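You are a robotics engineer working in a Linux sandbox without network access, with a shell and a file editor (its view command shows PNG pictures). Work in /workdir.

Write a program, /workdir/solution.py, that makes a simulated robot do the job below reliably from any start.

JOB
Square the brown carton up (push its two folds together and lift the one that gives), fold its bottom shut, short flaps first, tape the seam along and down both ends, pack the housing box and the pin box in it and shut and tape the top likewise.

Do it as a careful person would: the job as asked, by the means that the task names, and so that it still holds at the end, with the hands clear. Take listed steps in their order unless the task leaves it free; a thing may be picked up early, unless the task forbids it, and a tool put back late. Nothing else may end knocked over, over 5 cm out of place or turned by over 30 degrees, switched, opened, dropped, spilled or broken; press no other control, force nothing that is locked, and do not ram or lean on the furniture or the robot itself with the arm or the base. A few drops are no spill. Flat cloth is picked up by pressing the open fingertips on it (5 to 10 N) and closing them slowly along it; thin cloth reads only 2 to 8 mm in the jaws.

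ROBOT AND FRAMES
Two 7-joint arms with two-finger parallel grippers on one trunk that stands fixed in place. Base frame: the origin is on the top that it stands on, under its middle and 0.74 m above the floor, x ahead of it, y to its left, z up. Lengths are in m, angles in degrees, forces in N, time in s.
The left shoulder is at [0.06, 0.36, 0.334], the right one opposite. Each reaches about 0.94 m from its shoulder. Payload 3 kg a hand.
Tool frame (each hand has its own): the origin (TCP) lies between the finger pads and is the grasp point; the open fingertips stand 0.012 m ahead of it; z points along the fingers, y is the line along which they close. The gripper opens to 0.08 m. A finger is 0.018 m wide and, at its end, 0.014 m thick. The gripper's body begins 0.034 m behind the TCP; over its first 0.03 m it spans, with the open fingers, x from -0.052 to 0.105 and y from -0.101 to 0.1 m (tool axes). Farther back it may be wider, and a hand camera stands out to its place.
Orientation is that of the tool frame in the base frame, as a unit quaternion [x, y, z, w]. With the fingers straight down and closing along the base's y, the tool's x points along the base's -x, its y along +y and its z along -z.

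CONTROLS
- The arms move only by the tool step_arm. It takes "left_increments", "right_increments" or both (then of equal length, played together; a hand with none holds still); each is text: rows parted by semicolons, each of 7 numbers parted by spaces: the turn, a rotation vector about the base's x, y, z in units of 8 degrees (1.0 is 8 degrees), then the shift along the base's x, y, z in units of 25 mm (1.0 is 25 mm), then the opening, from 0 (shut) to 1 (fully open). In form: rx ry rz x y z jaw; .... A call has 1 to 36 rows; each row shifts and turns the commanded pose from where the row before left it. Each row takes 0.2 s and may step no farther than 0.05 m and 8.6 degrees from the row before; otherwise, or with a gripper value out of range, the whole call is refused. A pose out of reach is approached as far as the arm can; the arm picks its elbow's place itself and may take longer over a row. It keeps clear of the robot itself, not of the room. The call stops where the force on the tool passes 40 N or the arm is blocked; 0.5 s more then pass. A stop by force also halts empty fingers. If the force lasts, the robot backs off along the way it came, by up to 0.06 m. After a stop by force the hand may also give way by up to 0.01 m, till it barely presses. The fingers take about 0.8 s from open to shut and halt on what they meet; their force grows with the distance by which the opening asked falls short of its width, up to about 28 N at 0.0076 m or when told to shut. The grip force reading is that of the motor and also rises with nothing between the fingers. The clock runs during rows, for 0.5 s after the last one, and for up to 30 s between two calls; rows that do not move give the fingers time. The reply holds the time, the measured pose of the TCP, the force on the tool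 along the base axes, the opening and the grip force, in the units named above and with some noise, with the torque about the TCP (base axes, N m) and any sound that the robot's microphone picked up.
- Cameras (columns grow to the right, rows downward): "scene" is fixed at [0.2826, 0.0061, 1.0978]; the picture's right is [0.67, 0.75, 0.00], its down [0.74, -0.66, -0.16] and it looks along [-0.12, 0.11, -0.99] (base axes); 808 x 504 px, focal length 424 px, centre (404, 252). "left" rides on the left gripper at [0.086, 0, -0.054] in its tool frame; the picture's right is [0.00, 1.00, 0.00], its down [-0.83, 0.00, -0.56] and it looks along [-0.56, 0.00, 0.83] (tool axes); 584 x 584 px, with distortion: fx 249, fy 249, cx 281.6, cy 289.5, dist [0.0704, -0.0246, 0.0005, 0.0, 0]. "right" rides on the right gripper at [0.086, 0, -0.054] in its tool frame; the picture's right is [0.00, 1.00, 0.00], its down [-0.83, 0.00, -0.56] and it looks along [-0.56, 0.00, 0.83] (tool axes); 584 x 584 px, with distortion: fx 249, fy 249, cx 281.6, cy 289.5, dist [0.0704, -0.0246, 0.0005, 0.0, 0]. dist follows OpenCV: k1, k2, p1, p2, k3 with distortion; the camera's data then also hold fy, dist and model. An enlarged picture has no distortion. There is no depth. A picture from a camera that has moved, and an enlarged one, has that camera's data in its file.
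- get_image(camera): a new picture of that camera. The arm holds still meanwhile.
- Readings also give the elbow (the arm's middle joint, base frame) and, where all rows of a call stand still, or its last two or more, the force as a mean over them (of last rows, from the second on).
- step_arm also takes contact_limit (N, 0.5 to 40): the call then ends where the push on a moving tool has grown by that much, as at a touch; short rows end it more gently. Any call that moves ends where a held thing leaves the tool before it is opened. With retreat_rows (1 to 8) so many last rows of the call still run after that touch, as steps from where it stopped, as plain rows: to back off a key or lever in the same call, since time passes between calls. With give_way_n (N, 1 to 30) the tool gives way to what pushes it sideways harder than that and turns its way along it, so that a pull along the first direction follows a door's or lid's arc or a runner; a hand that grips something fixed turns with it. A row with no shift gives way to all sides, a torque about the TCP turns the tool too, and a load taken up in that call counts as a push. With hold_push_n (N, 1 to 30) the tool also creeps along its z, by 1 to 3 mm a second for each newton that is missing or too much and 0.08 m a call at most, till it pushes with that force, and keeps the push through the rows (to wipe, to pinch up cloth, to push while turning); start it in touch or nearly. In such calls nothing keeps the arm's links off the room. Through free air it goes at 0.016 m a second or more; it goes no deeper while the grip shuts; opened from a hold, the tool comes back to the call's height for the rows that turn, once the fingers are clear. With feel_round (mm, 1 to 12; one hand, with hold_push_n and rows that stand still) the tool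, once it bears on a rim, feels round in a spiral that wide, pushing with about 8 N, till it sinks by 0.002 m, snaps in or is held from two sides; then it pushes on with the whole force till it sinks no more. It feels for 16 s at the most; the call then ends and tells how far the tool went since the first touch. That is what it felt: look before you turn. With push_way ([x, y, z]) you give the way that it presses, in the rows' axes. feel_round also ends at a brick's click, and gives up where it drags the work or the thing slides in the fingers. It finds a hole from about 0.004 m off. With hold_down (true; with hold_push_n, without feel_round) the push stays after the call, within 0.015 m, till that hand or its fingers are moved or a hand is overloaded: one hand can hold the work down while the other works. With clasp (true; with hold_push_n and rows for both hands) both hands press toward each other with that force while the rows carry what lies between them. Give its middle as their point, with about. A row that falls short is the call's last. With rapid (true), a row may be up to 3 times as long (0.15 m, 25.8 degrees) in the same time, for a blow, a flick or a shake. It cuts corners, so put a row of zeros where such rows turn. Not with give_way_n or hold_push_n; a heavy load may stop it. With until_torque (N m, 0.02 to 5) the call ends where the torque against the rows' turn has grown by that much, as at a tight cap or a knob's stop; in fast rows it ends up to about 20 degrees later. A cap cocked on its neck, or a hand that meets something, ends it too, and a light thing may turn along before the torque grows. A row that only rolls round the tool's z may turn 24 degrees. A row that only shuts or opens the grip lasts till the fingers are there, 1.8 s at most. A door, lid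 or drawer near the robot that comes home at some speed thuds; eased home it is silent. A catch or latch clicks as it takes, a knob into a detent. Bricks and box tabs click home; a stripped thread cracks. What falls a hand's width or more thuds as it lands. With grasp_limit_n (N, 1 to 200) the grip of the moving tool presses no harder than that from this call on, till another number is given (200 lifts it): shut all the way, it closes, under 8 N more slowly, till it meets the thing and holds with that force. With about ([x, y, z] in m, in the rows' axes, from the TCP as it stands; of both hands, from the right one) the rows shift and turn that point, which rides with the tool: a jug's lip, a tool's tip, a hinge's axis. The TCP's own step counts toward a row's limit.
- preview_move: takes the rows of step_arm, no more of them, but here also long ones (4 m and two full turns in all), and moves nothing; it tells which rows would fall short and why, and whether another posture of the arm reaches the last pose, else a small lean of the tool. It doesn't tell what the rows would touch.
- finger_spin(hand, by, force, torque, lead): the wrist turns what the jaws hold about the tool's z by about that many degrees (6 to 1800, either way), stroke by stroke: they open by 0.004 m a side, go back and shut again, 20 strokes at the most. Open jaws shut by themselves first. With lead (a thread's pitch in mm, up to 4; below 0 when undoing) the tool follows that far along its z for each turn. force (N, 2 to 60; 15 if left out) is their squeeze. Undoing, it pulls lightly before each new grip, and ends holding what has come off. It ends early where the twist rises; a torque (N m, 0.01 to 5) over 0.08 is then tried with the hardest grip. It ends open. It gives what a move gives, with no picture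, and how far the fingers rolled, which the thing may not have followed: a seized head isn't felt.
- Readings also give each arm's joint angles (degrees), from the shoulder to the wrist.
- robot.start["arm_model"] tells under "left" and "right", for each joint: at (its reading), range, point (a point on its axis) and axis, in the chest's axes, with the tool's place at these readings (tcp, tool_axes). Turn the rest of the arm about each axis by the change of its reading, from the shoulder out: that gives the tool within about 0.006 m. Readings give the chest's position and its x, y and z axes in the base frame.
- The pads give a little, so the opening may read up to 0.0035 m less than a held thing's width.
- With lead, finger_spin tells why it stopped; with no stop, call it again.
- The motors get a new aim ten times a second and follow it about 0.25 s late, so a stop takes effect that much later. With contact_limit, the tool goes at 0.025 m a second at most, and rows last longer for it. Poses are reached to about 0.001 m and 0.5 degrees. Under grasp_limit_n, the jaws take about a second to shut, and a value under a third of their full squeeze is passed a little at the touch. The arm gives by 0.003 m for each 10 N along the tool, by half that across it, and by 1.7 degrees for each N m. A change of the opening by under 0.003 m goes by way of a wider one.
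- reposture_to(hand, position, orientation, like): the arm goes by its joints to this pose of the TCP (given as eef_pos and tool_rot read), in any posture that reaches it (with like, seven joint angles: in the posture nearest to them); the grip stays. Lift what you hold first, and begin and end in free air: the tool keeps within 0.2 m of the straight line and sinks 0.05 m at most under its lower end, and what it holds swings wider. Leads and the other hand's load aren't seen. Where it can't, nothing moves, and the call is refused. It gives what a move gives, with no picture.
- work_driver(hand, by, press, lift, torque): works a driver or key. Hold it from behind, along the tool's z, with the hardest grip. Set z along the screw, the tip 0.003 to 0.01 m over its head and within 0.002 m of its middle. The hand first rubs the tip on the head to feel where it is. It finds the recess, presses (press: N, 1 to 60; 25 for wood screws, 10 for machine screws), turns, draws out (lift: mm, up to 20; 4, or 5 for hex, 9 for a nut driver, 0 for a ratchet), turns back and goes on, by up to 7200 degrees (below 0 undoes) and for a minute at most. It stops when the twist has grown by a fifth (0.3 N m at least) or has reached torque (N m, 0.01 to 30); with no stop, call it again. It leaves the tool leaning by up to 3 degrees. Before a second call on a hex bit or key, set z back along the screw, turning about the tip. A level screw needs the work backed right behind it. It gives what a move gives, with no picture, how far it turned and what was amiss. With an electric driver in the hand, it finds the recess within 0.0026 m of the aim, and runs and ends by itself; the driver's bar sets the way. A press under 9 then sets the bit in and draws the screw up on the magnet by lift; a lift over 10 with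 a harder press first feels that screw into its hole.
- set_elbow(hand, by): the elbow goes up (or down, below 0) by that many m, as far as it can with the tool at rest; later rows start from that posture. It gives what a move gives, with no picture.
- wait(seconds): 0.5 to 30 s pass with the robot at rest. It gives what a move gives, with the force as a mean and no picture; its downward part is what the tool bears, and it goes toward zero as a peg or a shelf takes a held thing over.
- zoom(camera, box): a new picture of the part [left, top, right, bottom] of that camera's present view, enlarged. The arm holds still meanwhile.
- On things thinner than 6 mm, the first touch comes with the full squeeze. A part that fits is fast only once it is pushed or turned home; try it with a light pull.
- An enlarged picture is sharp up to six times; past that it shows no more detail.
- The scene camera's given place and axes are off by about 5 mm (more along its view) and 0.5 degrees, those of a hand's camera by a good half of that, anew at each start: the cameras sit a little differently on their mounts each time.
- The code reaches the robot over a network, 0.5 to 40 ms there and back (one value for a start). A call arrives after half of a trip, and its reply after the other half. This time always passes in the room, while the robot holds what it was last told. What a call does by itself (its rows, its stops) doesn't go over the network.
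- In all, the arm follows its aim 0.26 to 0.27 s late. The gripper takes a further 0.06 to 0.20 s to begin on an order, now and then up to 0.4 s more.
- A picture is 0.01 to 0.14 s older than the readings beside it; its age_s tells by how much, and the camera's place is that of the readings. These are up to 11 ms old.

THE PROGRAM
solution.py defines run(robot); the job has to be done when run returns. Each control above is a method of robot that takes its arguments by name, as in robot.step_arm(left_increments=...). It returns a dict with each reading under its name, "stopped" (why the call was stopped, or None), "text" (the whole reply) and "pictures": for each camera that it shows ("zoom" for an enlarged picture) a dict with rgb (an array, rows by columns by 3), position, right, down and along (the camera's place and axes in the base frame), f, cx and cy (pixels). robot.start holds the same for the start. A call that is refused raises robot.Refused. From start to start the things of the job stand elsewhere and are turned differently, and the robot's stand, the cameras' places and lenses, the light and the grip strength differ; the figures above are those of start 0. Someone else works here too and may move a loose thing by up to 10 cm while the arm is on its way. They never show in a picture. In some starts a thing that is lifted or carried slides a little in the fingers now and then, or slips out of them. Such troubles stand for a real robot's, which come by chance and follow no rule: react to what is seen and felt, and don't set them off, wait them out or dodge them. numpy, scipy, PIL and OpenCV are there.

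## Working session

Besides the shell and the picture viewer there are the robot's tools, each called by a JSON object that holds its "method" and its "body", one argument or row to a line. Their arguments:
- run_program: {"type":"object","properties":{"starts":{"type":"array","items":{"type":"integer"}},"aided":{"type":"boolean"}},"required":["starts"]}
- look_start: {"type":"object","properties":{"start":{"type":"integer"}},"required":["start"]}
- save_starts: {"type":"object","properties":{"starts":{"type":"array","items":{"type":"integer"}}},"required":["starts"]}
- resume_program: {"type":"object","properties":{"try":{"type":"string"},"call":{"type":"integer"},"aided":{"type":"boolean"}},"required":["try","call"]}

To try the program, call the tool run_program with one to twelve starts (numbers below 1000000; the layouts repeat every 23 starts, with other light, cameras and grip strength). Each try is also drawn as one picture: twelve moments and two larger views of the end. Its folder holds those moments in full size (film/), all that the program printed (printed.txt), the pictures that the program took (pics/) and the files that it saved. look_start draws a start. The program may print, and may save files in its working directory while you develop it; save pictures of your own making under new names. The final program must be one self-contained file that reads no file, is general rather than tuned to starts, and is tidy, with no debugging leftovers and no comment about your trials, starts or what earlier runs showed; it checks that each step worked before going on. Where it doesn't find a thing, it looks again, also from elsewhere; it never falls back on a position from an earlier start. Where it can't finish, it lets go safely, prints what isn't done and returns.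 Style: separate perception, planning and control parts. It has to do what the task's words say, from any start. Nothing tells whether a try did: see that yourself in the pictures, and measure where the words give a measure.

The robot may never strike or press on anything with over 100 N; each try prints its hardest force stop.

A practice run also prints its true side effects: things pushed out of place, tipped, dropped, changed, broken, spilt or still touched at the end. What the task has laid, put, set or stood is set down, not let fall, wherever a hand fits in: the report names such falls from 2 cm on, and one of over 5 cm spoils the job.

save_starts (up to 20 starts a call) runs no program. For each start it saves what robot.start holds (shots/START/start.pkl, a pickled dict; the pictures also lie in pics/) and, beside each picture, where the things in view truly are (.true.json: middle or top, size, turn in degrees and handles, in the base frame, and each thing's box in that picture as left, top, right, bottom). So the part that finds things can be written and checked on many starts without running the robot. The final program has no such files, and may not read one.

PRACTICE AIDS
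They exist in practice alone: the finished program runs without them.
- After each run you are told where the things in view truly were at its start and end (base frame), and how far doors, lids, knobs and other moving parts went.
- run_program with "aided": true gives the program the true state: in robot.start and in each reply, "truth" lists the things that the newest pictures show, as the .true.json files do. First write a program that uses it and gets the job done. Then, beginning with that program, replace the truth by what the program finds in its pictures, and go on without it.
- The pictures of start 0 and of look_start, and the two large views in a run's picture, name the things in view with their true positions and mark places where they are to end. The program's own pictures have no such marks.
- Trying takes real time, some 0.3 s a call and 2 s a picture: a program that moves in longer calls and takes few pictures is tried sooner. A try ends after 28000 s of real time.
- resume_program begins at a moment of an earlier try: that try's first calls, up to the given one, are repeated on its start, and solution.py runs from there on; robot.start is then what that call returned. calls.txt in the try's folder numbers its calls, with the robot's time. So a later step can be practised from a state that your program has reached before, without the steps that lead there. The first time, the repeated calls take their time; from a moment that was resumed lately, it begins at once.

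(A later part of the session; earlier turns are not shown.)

```bash
cd /workdir && ls dev && wc -l dev/*.py
```

```text
__pycache__
cl.py
film.py
kin.py
lib.py
reach.py
sheet.py
sq.py
t.py
  127 dev/cl.py
   10 dev/film.py
  186 dev/kin.py
  241 dev/lib.py
   14 dev/reach.py
   20 dev/sheet.py
   45 dev/sq.py
   22 dev/t.py
  665 total
```

```bash
cd /workdir && cat dev/kin.py && cat dev/lib.py
```

```text
import numpy as np
from scipy.spatial.transform import Rotation as Rot
np.set_printoptions(precision=4, suppress=True, linewidth=160)
X,Y,Z=np.eye(3)
MIR=np.diag([1.,-1,1])
SH=np.array([0.06,-0.36,0.334])
LO=np.array([-164,-99,-164,6,-164,-33,-209.]); HI=np.array([164,99,164,174,164,179,119.])
UP,OFF,FORE,WR,TOOL=0.316,0.0825,0.384,0.088,0.207
def _r(axis,a):
    c,s=np.cos(a),np.sin(a); R=np.zeros(np.shape(a)+(3,3)); i,j=(axis+1)%3,(axis+2)%3
    R[...,axis,axis]=1; R[...,i,i]=c; R[...,j,j]=c; R[...,i,j]=-s; R[...,j,i]=s; return R
def chain(q):
    """right arm. returns frames and points; q (...,7) degrees"""
    a=np.radians(np.asarray(q,float))
    R2=_r(2,a[...,0])@_r(1,a[...,1]); R3=R2@_r(2,a[...,2]); R4=R3@_r(1,a[...,3]); R5=R4@_r(2,a[...,4]); R6=R5@_r(1,a[...,5])
    R7=R6@_r(2,a[...,6])
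    U=SH+R3[...,2]*UP; E=U+R3[...,0]*OFF; Fo=E-R4[...,0]*OFF; W=Fo+R4[...,2]*FORE
    P7=W-R6[...,0]*WR; T=P7+R6[...,2]*TOOL
    return dict(R2=R2,R3=R3,R4=R4,R5=R5,R6=R6,R=R7,U=U,E=E,F=Fo,W=W,P7=P7,p=T)
def mirror(h,p,R):
    return (p,R) if h=='right' else (np.asarray(p)@MIR,MIR@R@MIR)
def fk(h,q):
    c=chain(q); return mirror(h,c['p'],c['R'])
Q7=np.arange(-207,118,2.)
def ik(h,p,R,q7=Q7,margin=0.):
    p,R=mirror(h,np.asarray(p,float),R)
    q7=np.asarray(q7,float); R6=R@_r(2,-np.radians(q7))
    W=p-R[:,2]*TOOL+R6[...,0]*WR-SH; d=np.linalg.norm(W,axis=1)
    l1,l2=np.hypot(UP,OFF),np.hypot(FORE,OFF)
    with np.errstate(invalid='ignore'):
        q4=np.arccos((d*d-l1*l1-l2*l2)/(2*l1*l2))+np.arctan2(OFF,UP)+np.arctan2(OFF,FORE)
        # shoulder-to-wrist vector in the forearm's frame
        vx=OFF*np.cos(q4)-UP*np.sin(q4)-OFF; vz=OFF*np.sin(q4)+UP*np.cos(q4)+FORE
        w=np.einsum('nji,nj->ni',R6,W); base=np.arctan2(-w[:,0],w[:,2]); dl=np.arccos(vz/np.hypot(w[:,0],w[:,2]))
        out=[]
        for sg in (1,-1):
            q6=base+sg*dl; R5=R6@_r(1,-q6); u=np.einsum('nji,nj->ni',R5,W)
            q5=np.arctan2(-u[:,1]/vx,u[:,0]/vx); R3=R5@_r(2,-q5)@_r(1,-q4)
            for s2 in (1,-1):
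                q2=s2*np.arccos(np.clip(R3[:,2,2],-1,1)); q1=np.arctan2(s2*R3[:,1,2],s2*R3[:,0,2]); q3=np.arctan2(s2*R3[:,2,1],-s2*R3[:,2,0])
                out.append(np.c_[np.degrees(np.c_[q1,q2,q3,q4,q5]),(np.degrees(q6)+90)%360-90,q7])
        q=np.vstack(out)
        return q[np.all((q>=LO+margin)&(q<=HI-margin),axis=1)]
def jmargin(q): return np.minimum(q-LO,HI-q).min(axis=-1)
HAND=np.array([[0,y,-0.066,0.034] for y in (-0.068,-0.034,0,0.034,0.068)]+[[0.088,0,-0.058,0.02],[0.055,0,-0.07,0.014],[-0.04,0,-0.064,0.02]])
def spheres(h,q):
    """(...,n,3) centres; radii. order: shoulder(2) upper(3) elbow(2) fore(5) wrist(2) link7(4) hand(8) fingers(3)"""
    c=chain(q); y2=c['R2'][...,1]; z3=c['R3'][...,2]; y4=c['R4'][...,1]; z5=c['R5'][...,2]; y5=c['R5'][...,1]; z7=c['R'][...,2]
    L=[(SH+y2*0.06,.065),(SH-y2*0.06,.065),(SH+z3*0.1,.062),(SH+z3*0.17,.06),(SH+z3*0.24,.06),(c['E']+y4*0.05,.062),(c['E']-y4*0.05,.062),
       (c['W']-z5*0.31,.06),(c['W']-z5*0.23,.06),(c['W']-z5*0.17+y5*0.05,.045),(c['W']-z5*0.12+y5*0.08,.035),(c['W']-z5*0.06+y5*0.08,.04),
       (c['W']+y5*0.075,.052),(c['W'],.055),
       (c['P7']-z7*0.04,.046),(c['P7']+z7*0.01,.048),(c['P7']+z7*0.06,.046),(c['P7']+z7*0.09,.046)]
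    for s in HAND: L.append((c['p']+c['R']@s[:3],s[3]))
    for y in (-0.045,0,0.045): L.append((c['p']+c['R']@np.array([0,y,-0.012]),.014))
    C=np.stack([a for a,_ in L],axis=-2); r=np.array([b for _,b in L])
    return (C if h=='right' else C@MIR),r
_B=np.array([[0.06,-0.36,0.05,0.075],[0.06,-0.36,0.12,0.065],[0.06,-0.36,0.19,0.06],[0.06,-0.36,0.26,0.06],[-0.02,-0.36,0.06,0.075]])
BASES=np.vstack([_B,_B*[1,-1,1,1]])
POST=np.array([[0,0,0.03,0.055],[0,0,0.08,0.055],[0.03,0,0.14,0.035],[-0.03,0,0.14,0.04],[-0.09,0,0.14,0.04],[-0.15,0,0.95,0.1]]+[[-0.02-0.24*(z-0.16),0,z,0.03] for z in np.arange(0.18,0.9,0.04)])
def gap(C,r,O):
    return (np.linalg.norm(C[...,:,None,:]-O[:,:3],axis=-1)-r[:,None]-O[:,3]).min(axis=(-1,-2))
def box_gap(C,r,box):
    c,R,hs=box; d=np.abs((C-c)@R)-hs
    return (np.linalg.norm(np.maximum(d,0),axis=-1)+np.minimum(d.max(-1),0)-r)
def clearance(h,q,other=None,boxes=(),parts=False):
    C,r=spheres(h,q)
    o={'base':gap(C[...,5:,:],r[5:],BASES),'post':gap(C,r,POST),
       'self':(np.linalg.norm(C[...,10:,None,:]-C[...,None,:5,:],axis=-1)-r[10:,None]-r[:5]).min(axis=(-1,-2)),
       'fold':(np.linalg.norm(C[...,18:,None,:]-C[...,None,7:12,:],axis=-1)-r[18:,None]-r[7:12]).min(axis=(-1,-2)),
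       'table':(C[...,:18,2]-r[:18]).min(-1)}
    if other is not None:
        Co,ro=spheres('left' if h=='right' else 'right',other); o['other']=gap(C,r,np.c_[Co,ro])
    for i,b in enumerate(boxes): o[f'box{i}']=box_gap(C,r,b).min(-1)
    return o if parts else np.min(list(o.values()),axis=0)
def jac(q):
    c=chain(q); ax=np.array([Z,c['R2'][:,1],c['R3'][:,2],c['R4'][:,1],c['R5'][:,2],c['R6'][:,1],c['R'][:,2]])
    P=np.array([SH,SH,SH,c['E'],c['W'],c['W'],c['P7']])
    return c['p'],c['R'],np.vstack([np.cross(ax,c['p']-P).T,ax.T])
def track(h,q,poses):
    """least-motion following of a list of (p,R); returns the joint path"""
    out=[]
    for p,R in poses:
        qs=ik(h,p,R,np.clip(q[6]+np.arange(-20,20.1,0.5),LO[6],HI[6]))
        if len(qs)==0: return None
        d=np.linalg.norm(qs-q,axis=1)
        if d.min()>40: return None
        q=qs[d.argmin()]; out.append(q)
    return np.array(out)
def interp(way,v=0.02,w=6.):
    out=[way[0][:2]]
    for (p0,R0,*_),(p1,R1,*_) in zip(way,way[1:]):
        r=Rot.from_matrix(R1@R0.T).as_rotvec(); n=max(1,int(np.ceil(max(np.linalg.norm(p1-p0)/v,np.degrees(np.linalg.norm(r))/w))))
        out+=[(p0+(p1-p0)*t,Rot.from_rotvec(r*t).as_matrix()@R0) for t in np.arange(1,n+1)/n]
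    return out
def rate(h,qs,**kw):
    return np.minimum(np.minimum(jmargin(qs),25)/25,np.minimum(clearance(h,qs,**kw),0.05)/0.05)
def best_start(h,way,near=None,n=14,**kw):
    """posture at way[0] from which the path is followed with the widest margins"""
    poses=interp(way); qs=ik(h,*poses[0])
    if not len(qs): return None,-9,None
    sc=rate(h,qs,**kw)-0.001*np.abs(qs[:,[2,4]]).sum(1)
    if near is not None: sc=sc-0.001*np.abs(qs-near).sum(1)
    best=(None,-9,None); seen=[]; bs=-9
    for i in np.argsort(-sc):
        if any(np.abs(qs[i]-s).max()<15 for s in seen): continue
        seen.append(qs[i]); path=track(h,qs[i],poses)
        if path is not None:
            r=rate(h,path,**kw).min(); s=r-0.001*np.abs(qs[i,[2,4]]).sum()-(0 if near is None else 0.001*np.abs(qs[i]-near).sum())
            if s>bs: best=(qs[i],r,path); bs=s
        if len(seen)>=n: break
    return best
def body(h,q,held=None):
    C,r=spheres(h,q)
    if held is not None:
        p,R=fk(h,q); C=np.concatenate([C,p[...,None,:]+np.einsum('...ij,kj->...ki',R,held[:,:3])],axis=-2); r=np.r_[r,held[:,3]]
    return C,r
def free_gap(h,q,other=None,boxes=(),held=None,other_held=None):
    C,r=body(h,q,held); g=[clearance(h,q),(C[...,18:,2]-r[18:]).min(-1)]
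    if held is not None:
        n=len(held); g+=[gap(C[...,-n:,:],r[-n:],np.vstack([BASES,POST])),(np.linalg.norm(C[...,-n:,None,:]-C[...,None,:12,:],axis=-1)-r[-n:,None]-r[:12]).min(axis=(-1,-2))]
    if other is not None:
        Co,ro=body('left' if h=='right' else 'right',other,other_held); g.append(gap(C,r,np.c_[Co,ro]))
    g+=[box_gap(C,r,b).min(-1) for b in boxes]
    return np.min(g,axis=0)
def plan(h,q0,q1,want=0.03,seed=0,**kw):
    g0,g1=free_gap(h,q0,**kw),free_gap(h,q1,**kw); rg=np.random.default_rng(seed)
    def ok(a,b):
        n=int(np.abs(a-b).max()/3)+2; P=a+(b-a)*np.linspace(0,1,n)[:,None]
        need=np.minimum(want,np.minimum(g0-0.003+0.0008*np.maximum(np.abs(P-q0).max(1)-4,0),g1-0.003+0.0008*np.maximum(np.abs(P-q1).max(1)-4,0)))
        return np.all(free_gap(h,P,**kw)>=need)
    if ok(q0,q1): return [q1]
    T=[([q0],[-1]),([q1],[-1])]
    for it in range(800):
        (Na,Pa),(Nb,Pb)=T[it%2],T[1-it%2]
        s=rg.uniform(LO+8,HI-8) if it%5==4 else np.clip(q0+(q1-q0)*rg.uniform()+rg.normal(0,35,7),LO+8,HI-8)
        i=np.linalg.norm(np.array(Na)-s,axis=1).argmin(); d=s-Na[i]; new=Na[i]+d*min(1,rg.uniform(10,50)/np.abs(d).max())
        if not ok(Na[i],new): continue
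        Na.append(new); Pa.append(i); j=np.linalg.norm(np.array(Nb)-new,axis=1).argmin()
        if ok(new,Nb[j]):
            def back(N,P,k):
                o=[]
                while k>=0: o.append(N[k]); k=P[k]
                return o
            path=back(Na,Pa,len(Na)-1)[::-1]+back(Nb,Pb,j)
            if it%2: path=path[::-1]
            for _ in range(40):
                if len(path)<3: break
                i=rg.integers(0,len(path)-2); j=rg.integers(i+2,len(path))
                if ok(path[i],path[j]): path=path[:i+1]+path[j:]
            return path[1:]
    return None
def all_starts(h,way,**kw):
    poses=interp(way); qs=ik(h,*poses[0],Q7[::2]); out=[]
    for q in qs[rate(h,qs,**kw)>0]:
        path=track(h,q,poses)
        if path is not None: out.append((rate(h,path,**kw).min(),path))
    return sorted(out,key=lambda o:-o[0])
def jacs(q):
    c=chain(q); ax=np.stack([np.broadcast_to(Z,c['p'].shape),c['R2'][...,1],c['R3'][...,2],c['R4'][...,1],c['R5'][...,2],c['R6'][...,1],c['R'][...,2]],-2)
    S=np.broadcast_to(SH,c['p'].shape); P=np.stack([S,S,S,c['E'],c['W'],c['W'],c['P7']],-2)
    return c['p'],c['R'],np.concatenate([np.cross(ax,c['p'][...,None,:]-P),ax*0.3],-1).swapaxes(-1,-2)
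def follow(h,qs,poses):
    """least-motion tracking for many start postures at once. returns paths (n,m,7), errors (n,m)"""
    q=np.array(qs,float); out=[]; err=[]
    for p,R in poses:
        p,R=mirror(h,p,R)
        for it in range(2):
            pc,Rc,J=jacs(q); D=R@Rc.swapaxes(-1,-2)
            e=np.concatenate([p-pc,0.15*np.stack([D[:,2,1]-D[:,1,2],D[:,0,2]-D[:,2,0],D[:,1,0]-D[:,0,1]],-1)],-1)
            dq=np.degrees(np.einsum('nji,nj->ni',J,np.linalg.solve(J@J.swapaxes(-1,-2)+2e-5*np.eye(6),e[...,None])[...,0]))
            q=q+dq/np.maximum(1,np.abs(dq).max(1,keepdims=True)/8)
        out.append(q); err.append(np.linalg.norm(e,axis=1))
    return np.stack(out,1),np.stack(err,1)
def judge(h,way,step=3,qs=None,extra=None,**kw):
    """for each start posture: score (1 = roomy), path, parts"""
    poses=interp(way,0.008,2.5)
    if qs is None:
        qs=ik(h,*poses[0],Q7[::step],2)
        if len(qs): qs=qs[clearance(h,qs,**kw)>0]
    if not len(qs): return []
    P,E=follow(h,qs,poses); S=P[:,::2]
    sv=np.linalg.svd(jacs(S)[2],compute_uv=False)[...,-1].min(1)
    parts=np.c_[jmargin(P).min(1)/20,clearance(h,S,**kw).min(1)/0.04,(sv-0.005)/0.025,1.5-E.max(1)/0.004]
    if extra: parts=np.c_[parts,extra(S)]
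    sc=parts.min(1); return [(float(sc[i]),P[i],parts[i]) for i in np.argsort(-sc)]
def say(o): return 'none' if not o else f"{o[0][0]:.2f} {o[0][2].round(1)} {o[0][1][0].round().astype(int).tolist()} -> {o[0][1][-1].round().astype(int).tolist()}"
import numpy as np, cv2, json, pickle
from scipy.spatial.transform import Rotation as Rot
np.set_printoptions(precision=4, suppress=True, linewidth=160)
A = lambda *v: np.array(v, float)
def unit(v): v=np.asarray(v,float); return v/np.linalg.norm(v)
def rot(axis, deg): return Rot.from_rotvec(unit(axis)*np.radians(deg)).as_matrix()
X,Y,Z=np.eye(3)
DOWN=np.diag([-1.,1,-1])
def down(yaw): return rot(Z,yaw)@DOWN
def frame(z, x):
    z=unit(z); x=np.asarray(x,float); x=unit(x-z*(x@z)); return np.column_stack([x,np.cross(z,x),z])
def rv(R): return Rot.from_matrix(R).as_rotvec()
def skew(a): return np.array([[0,-a[2],a[1]],[a[2],0,-a[0]],[-a[1],a[0],0]])
class Kin:
    def __init__(s, m, chest=(0,0,0.334)):
        s.at=np.array(m['at']); s.rng=np.array(m['range']); s.p=np.array(m['point'])+chest
        s.a=np.array([unit(a) for a in m['axis']]); s.tcp=np.array(m['tcp'])+chest
        s.R=Rot.from_matrix(np.array(m['tool_axes']).T).as_matrix()
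        s.K=[skew(a) for a in s.a]; s.K2=[k@k for k in s.K]
    def fk(s,q,full=False):
        R=np.eye(3); t=np.zeros(3); P=np.empty((7,3)); Ax=np.empty((7,3)); d=np.radians(np.asarray(q)-s.at)
        for i in range(7):
            P[i]=R@s.p[i]+t; Ax[i]=R@s.a[i]
            Ri=np.eye(3)+np.sin(d[i])*s.K[i]+(1-np.cos(d[i]))*s.K2[i]
            R=R@Ri; t=P[i]-R@s.p[i]
        p=R@s.tcp+t
        return (p,R@s.R,P,Ax) if full else (p,R@s.R)
    def ik(s,p,R,q0,margin=3,it=60,centre=0.0):
        q=np.array(q0,float); lo,hi=s.rng[:,0]+margin,s.rng[:,1]-margin
        for k in range(it):
            pc,Rc,P,Ax=s.fk(q,True)
            e=np.r_[p-pc,0.3*rv(R@Rc.T)]
            n=np.linalg.norm(e)
            if n<2e-4 and (centre==0 or k>it//2): return q
            if n>0.1: e*=0.1/n
            J=np.vstack([np.cross(Ax,pc-P).T,0.3*Ax.T])
            free=np.ones(7)
            for _ in range(2):
                Jf=J*free
                Ji=Jf.T@np.linalg.inv(Jf@Jf.T+1e-4*np.eye(6))
                dq=Ji@e
                if centre and k<=it//2:
                    u=(q-(lo+hi)/2)/((hi-lo)/2)
                    dq+=(np.eye(7)-Ji@Jf)@(-centre*u**5*free)
                bad=((q<=lo)&(dq<0))|((q>=hi)&(dq>0))
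                if not bad.any(): break
                free[bad]=0
            q=np.clip(q+np.degrees(dq),lo,hi)
        return None
    def margin(s,q): return np.min(np.minimum(q-s.rng[:,0],s.rng[:,1]-q))
    def solve(s,p,R,q0=None,n=12,seed=0):
        rg=np.random.default_rng(seed); out=[]
        for k in range(n):
            q=q0 if (k==0 and q0 is not None) else np.r_[rg.uniform(-150,150),rg.uniform(-60,60),rg.uniform(-60,60),rg.uniform(80,160),rg.uniform(-90,90),rg.uniform(10,120),rg.uniform(-180,100)]
            q=s.ik(p,R,q,centre=0.3)
            if q is not None: out.append(q)
        return out
def model():
    d=pickle.load(open('/workdir/shots/0/start.pkl','rb'))
    return {h:Kin(d['arm_model'][h]) for h in ('left','right')}
class Bot:
    def __init__(s,robot):
        s.r=robot; s.s=dict(robot.start); s.k=model(); s.n=0
        s.jaw={h:min(1,s.s[h+'_opening']/0.08) if s.s[h+'_grasp_force']<3 else 0 for h in ('left','right')}
    def up(s,r):
        s.s.update(r); s.n+=1; return r
    def p(s,h): return np.array(s.s[h+'_eef_pos'])
    def R(s,h): return Rot.from_quat(s.s[h+'_tool_rot']).as_matrix()
    def q(s,h): return np.array(s.s[h+'_joint angles'])
    def F(s,h): return np.array(s.s[h+'_contact_force'])
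    def show(s,h,tag=''):
        print(f"[{s.n}] {tag} {h[0]} p",s.p(h),'F',s.F(h),'T',s.s[h+'_wrist_torque'],'o',s.s[h+'_opening'],s.s[h+'_grasp_force'],'q',np.round(s.q(h)).astype(int).tolist(),(s.s.get('stopped') or '')[:70], [l for l in s.s['text'].split('\n') if not any(l.startswith(k) for k in ('time_s','left','right','chest','stop'))] or '')
    def truth(s,*keys):
        for t in s.s.get('truth',[]):
            if not keys or any(k in t['name'] for k in keys):
                print('   ',t['name'].replace('brown carton','C'),{k:v for k,v in t.items() if k in('centre','top','yaw','tilt','now')})
    def rows(s,h,poses,v=0.03,w=7.):
        """poses: list of (p,R,jaw); returns list per segment of row counts and a sampler"""
    def go(s,left=None,right=None,v=0.03,w=6.,settle=1,**kw):
        """left/right: list of waypoints (p,R[,jaw]) ; played together"""
        W={h:x for h,x in (('left',left),('right',right)) if x is not None}
        for h in W:
            if isinstance(W[h],tuple): W[h]=[W[h]]
        cur={h:(s.p(h),s.R(h),s.jaw[h]) for h in W}; rows={h:[] for h in W}
        for i in range(max(len(x) for x in W.values())):
            nx={}
            for h in W:
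                t=W[h][i] if i<len(W[h]) else cur[h]
                nx[h]=(cur[h][0] if t[0] is None else np.asarray(t[0],float),cur[h][1] if t[1] is None else t[1],t[2] if len(t)>2 and t[2] is not None else cur[h][2])
            n=max(1,*[int(np.ceil(max(np.linalg.norm(nx[h][0]-cur[h][0])/v,np.degrees(np.linalg.norm(rv(nx[h][1]@cur[h][1].T)))/w)-1e-6)) for h in W])
            for h in W:
                r=np.r_[np.degrees(rv(nx[h][1]@cur[h][1].T))/8/n,(nx[h][0]-cur[h][0])/0.025/n,nx[h][2]]
                rows[h]+=[r]*n
            cur=nx
        for h in W:
            rows[h]+=[np.r_[np.zeros(6),cur[h][2]]]*settle; s.jaw[h]=cur[h][2]
        N=len(next(iter(rows.values())))
        for a in range(0,N,36):
            r=s.up(s.r.step_arm(**{h+'_increments':'; '.join(' '.join(f'{x:.5f}' for x in row) for row in rows[h][a:a+36]) for h in W},**kw))
            if r['stopped']: break
        return r
    def mv(s,h,p=None,R=None,jaw=None,**kw): return s.go(**{h:[(p,R,jaw)]},**kw)
    def rel(s,h,d,jaw=None,**kw): return s.mv(h,s.p(h)+d,None,jaw,**kw)
    def post(s,h,p,R,like=None):
        kw={} if like is None else dict(like=[float(x) for x in like])
        return s.up(s.r.reposture_to(hand=h,position=[float(x) for x in p],orientation=Rot.from_matrix(R).as_quat().tolist(),**kw))
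    def img(s,c):
        r=s.r.get_image(camera=c); s.n+=1
        if 'truth' in r: s.s['truth']=r['truth']
        return r['pictures'][c]
    def zoom(s,c,box):
        r=s.r.zoom(camera=c,box=[int(x) for x in box]); s.n+=1
        if 'truth' in r: s.s['truth']=r['truth']
        return r['pictures']['zoom']
    def wait(s,t): return s.up(s.r.wait(seconds=t))
CAM=A(0.086,0,-0.054); CAMZ=unit([-0.56,0,0.83])
def look_pose(eye,target,xdir):
    """tool pose whose camera sits at eye and looks at target, with tool x roughly along xdir"""
    Rc=frame(np.asarray(target)-eye,xdir); R=Rc@frame(CAMZ,X).T
    return np.asarray(eye)-R@CAM,R
def project(c,P):
    P=np.atleast_2d(P)-np.asarray(c['position']); z=P@c['along']; x=P@c['right']/z; y=P@c['down']/z
    if 'dist' in c:
        k1,k2,p1,p2,k3=c['dist']; r2=x*x+y*y; g=1+k1*r2+k2*r2**2+k3*r2**3
        x,y=x*g+2*p1*x*y+p2*(r2+2*x*x),y*g+p1*(r2+2*y*y)+2*p2*x*y
    return np.c_[c['cx']+c['f']*x,c['cy']+c.get('fy',c['f'])*y]
def rays(c,uv):
    uv=np.atleast_2d(np.asarray(uv,float)); K=np.array([[c['f'],0,c['cx']],[0,c.get('fy',c['f']),c['cy']],[0,0,1]])
    n=cv2.undistortPoints(uv[:,None],K,np.asarray(c.get('dist',np.zeros(5)),float))[:,0]
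    return n[:,:1]*np.asarray(c['right'])+n[:,1:]*np.asarray(c['down'])+np.asarray(c['along'])
def on_z(c,uv,z):
    d=rays(c,uv); o=np.asarray(c['position']); return o+d*((z-o[2])/d[:,2])[:,None]
def load(path):
    c=json.load(open(path[:-4]+'.json')); c={k:np.array(v) if isinstance(v,list) else v for k,v in c.items()}
    c['rgb']=cv2.imread(path)[:,:,::-1].copy(); return c
def ortho(c,x0,x1,y0,y1,z,res=0.001):
    """top view: up=+x, left=+y"""
    xs=np.arange(x1,x0,-res); ys=np.arange(y1,y0,-res); Xg,Yg=np.meshgrid(xs,ys,indexing='ij')
    uv=project(c,np.c_[Xg.ravel(),Yg.ravel(),np.full(Xg.size,z)]).reshape(*Xg.shape,2).astype(np.float32)
    return cv2.remap(c['rgb'],uv[...,0],uv[...,1],cv2.INTER_LINEAR)
def zoom_at(b,cam,c,P,size):
    uv=project(c,P)[0]; h=c['f']*size/2/((np.asarray(P)-c['position'])@c['along'])
    H,W=c['rgb'].shape[:2]; h=max(h,30)
    return b.zoom(cam,[max(0,uv[0]-h),max(0,uv[1]-h),min(W,uv[0]+h),min(H,uv[1]+h)])
def best_q(b,h,p,R):
    k=b.k[h]; q0=b.q(h); qs=k.solve(p,R,q0)
    if not qs: return None
    return min(qs,key=lambda q:np.abs(q-q0).max()+0.2*np.abs(q-q0).sum()-3*min(k.margin(q),20))
def jump(b,h,p,R):
    q=best_q(b,h,p,R); print('like',None if q is None else q.round())
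    try: b.post(h,p,R,q); b.show(h)
    except b.r.Refused as e: print('refused',e)
import kin
OTHER={'left':'right','right':'left'}
def begin(b,h,way,boxes=(),verbose=True):
    """reposture to way[0] in the posture best for the way"""
    q,r,path=kin.best_start(h,way,near=b.q(h),other=b.q(OTHER[h]),boxes=boxes)
    if verbose: print('begin',h,None if q is None else q.round(),round(r,2),None if q is None else path[-1].round())
    joint_move(b,h,q,boxes); return path
HELD={'left':None,'right':None}
GUN_HELD=A([0.08,0,0,0.022],[0.04,0,0,0.022],[-0.082,0.026,0,0.06],[-0.14,-0.015,0,0.03],[-0.1865,-0.034,0,0.03])
def joint_move(b,h,q,boxes=()):
  for seed in range(5):
    way=kin.plan(h,b.q(h),q,other=b.q(OTHER[h]),boxes=boxes,held=HELD[h],other_held=HELD[OTHER[h]],seed=seed,want=0.03+0.005*seed)
    if way is None: print('  no plan'); continue
    if len(way)>1: print('  via',len(way)-1)
    try:
      for w in way:
        q0=b.q(h); n=int(np.ceil(np.abs(w-q0).max()/(60 if seed==0 else 30)))
        for i in range(1,n+1):
            qi=q0+(w-q0)*i/n; b.post(h,*kin.fk(h,qi),like=qi)
            if b.s['stopped'] or np.abs(b.q(h)-qi).max()>12: print('  joint_move off',qi.round()); b.show(h)
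      return
    except b.r.Refused as e:
        P=b.q(h)+(qi-b.q(h))*np.linspace(0,1,12)[:,None]; p=kin.fk(h,P)[0]
        print('  refused',h,b.q(h).round(),qi.round(),{k:round(float(v.min()),3) for k,v in kin.clearance(h,P,other=b.q(OTHER[h]),parts=True).items()},'z',p[:,2].round(2),p[-1])
  raise RuntimeError('joint_move failed')
PARK=A(-20,-25,0,125,0,70,-20)
def park(b,h): joint_move(b,h,PARK)
def ang(b,cam='scene',pos=False):
    b.img(cam); o=[]
    for t in b.s['truth']:
        if 'carton' in t['name'] and 'inside' not in t['name']:
            n=''.join(w[0] if w not in('bottom','back') else {'bottom':'B','back':'k'}[w] for w in t['name'].split()[2:]) or 'C'
            o.append(f"{n}:{t['now']}"+(str(t['centre']) if pos else '') if 'now' in t else f"{n}:{t['centre']},{t['yaw']},{t['tilt']}")
    print('    ',' '.join(sorted(o)))
def gun_axes(t,n,th):
    c,s=np.cos(np.radians(th)),np.sin(np.radians(th)); x=-t*c-n*s; y=-t*s+n*c
    return np.column_stack([x,y,np.cross(x,y)])
T_GUN=np.diag([-1.,1,-1]); ROLLER_T=A(-0.1865,-0.034,0)
def gun_tool(c,t,n,th):
    R=gun_axes(t,n,th)@T_GUN; return c-R@ROLLER_T,R
def aim(b,h,target,eyes,boxes=(),others=None):
    cand=[]; others=[b.q(OTHER[h])] if others is None else others
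    for eye in np.atleast_2d(eyes):
      for a in range(0,360,30):
        d=unit(np.asarray(target)-eye); x0=unit(np.cross(d,Z if abs(d[2])<0.95 else X)); p,R=look_pose(eye,target,rot(d,a)@x0)
        qs=kin.ik(h,p,R,kin.Q7[::3],6)
        if len(qs):
            g=np.min([kin.free_gap(h,qs,other=o,boxes=boxes,other_held=HELD[OTHER[h]]) for o in others],axis=0)
            sc=np.minimum(g,0.04)/0.04-0.002*np.abs(qs-b.q(h)).sum(1)
            if g[sc.argmax()]>0.005: cand.append((sc.max(),qs[sc.argmax()],eye,g[sc.argmax()]))
    for c in sorted(cand,key=lambda c:-c[0])[:6]:
        if kin.plan(h,b.q(h),c[1],other=b.q(OTHER[h]),boxes=boxes,held=HELD[h],other_held=HELD[OTHER[h]]) is not None:
            print('aim',c[2],round(c[3],3),c[1].round()); joint_move(b,h,c[1],boxes); return
    print('aim failed')
def snap(b,h,P,size):
    if 'cam'+h not in b.s or np.abs(b.s['cam'+h][0]-b.q(h)).max()>0.5: b.s['cam'+h]=(b.q(h),b.img(h))
    return zoom_at(b,h,b.s['cam'+h][1],P,size)
class Duo:
    """tracks the commanded poses"""
    def __init__(s,b): s.b=b; s.sync()
    def sync(s,hs=('left','right')):
        if not hasattr(s,'c'): s.c={}
        for h in hs: s.c[h]=(s.b.p(h),s.b.R(h))
    def go(s,left=None,right=None,v=0.02,w=5.,settle=1,**kw):
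        b=s.b; W={h:([x] if isinstance(x,tuple) else x) for h,x in (('left',left),('right',right)) if x is not None}
        cur={h:(*s.c[h],b.jaw[h]) for h in W}; rows={h:[] for h in W}
        for i in range(max(len(x) for x in W.values())):
            nx={}
            for h in W:
                t=W[h][i] if i<len(W[h]) else cur[h]
                nx[h]=(cur[h][0] if t[0] is None else np.asarray(t[0],float),cur[h][1] if t[1] is None else t[1],t[2] if len(t)>2 and t[2] is not None else cur[h][2])
            n=max(1,*[int(np.ceil(max(np.linalg.norm(nx[h][0]-cur[h][0])/v,np.degrees(np.linalg.norm(rv(nx[h][1]@cur[h][1].T)))/w)-1e-6)) for h in W])
            for h in W: rows[h]+=[np.r_[np.degrees(rv(nx[h][1]@cur[h][1].T))/8/n,(nx[h][0]-cur[h][0])/0.025/n,nx[h][2]]]*n
            cur=nx
        for h in W: rows[h]+=[np.r_[np.zeros(6),cur[h][2]]]*settle; b.jaw[h]=cur[h][2]; s.c[h]=cur[h][:2]
        for a in range(0,len(rows[h]),36):
            r=b.up(b.r.step_arm(**{h+'_increments':'; '.join(' '.join(f'{x:.5f}' for x in row) for row in rows[h][a:a+36]) for h in W},**kw))
            if r['stopped']: s.sync(W); break
        return r
    def mv(s,h,p=None,R=None,jaw=None,**kw): return s.go(**{h:(p,R,jaw)},**kw)
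    def rel(s,h,d,jaw=None,**kw): return s.mv(h,s.c[h][0]+d,None,jaw,**kw)
    def begin(s,h,way,boxes=()):
        o=kin.judge(h,way,other=s.b.q(OTHER[h]),boxes=boxes); q0=s.b.q(h)
        o=sorted(o,key=lambda t:-min(t[0],0.6)+0.0003*np.abs(t[1][0]-q0).sum())
        print('begin',h,[(round(float(r),2),p[0].round().astype(int).tolist()) for r,p,_ in o[:1]])
        joint_move(s.b,h,o[0][1][0],boxes); s.sync([h]); return o[0][1]
    def brief(s,tag=''):
        b=s.b; print(f'[{b.n}]',tag,*[f"{h[0]} F{b.F(h).round(1)} e{((b.p(h)-s.c[h][0])*1000).round(0)} q{b.q(h).round().astype(int).tolist()}" for h in ('left','right')],(b.s.get('stopped') or '')[:60])
def up(w,d): return (w[0]+Z*d,)+tuple(w[1:])
```

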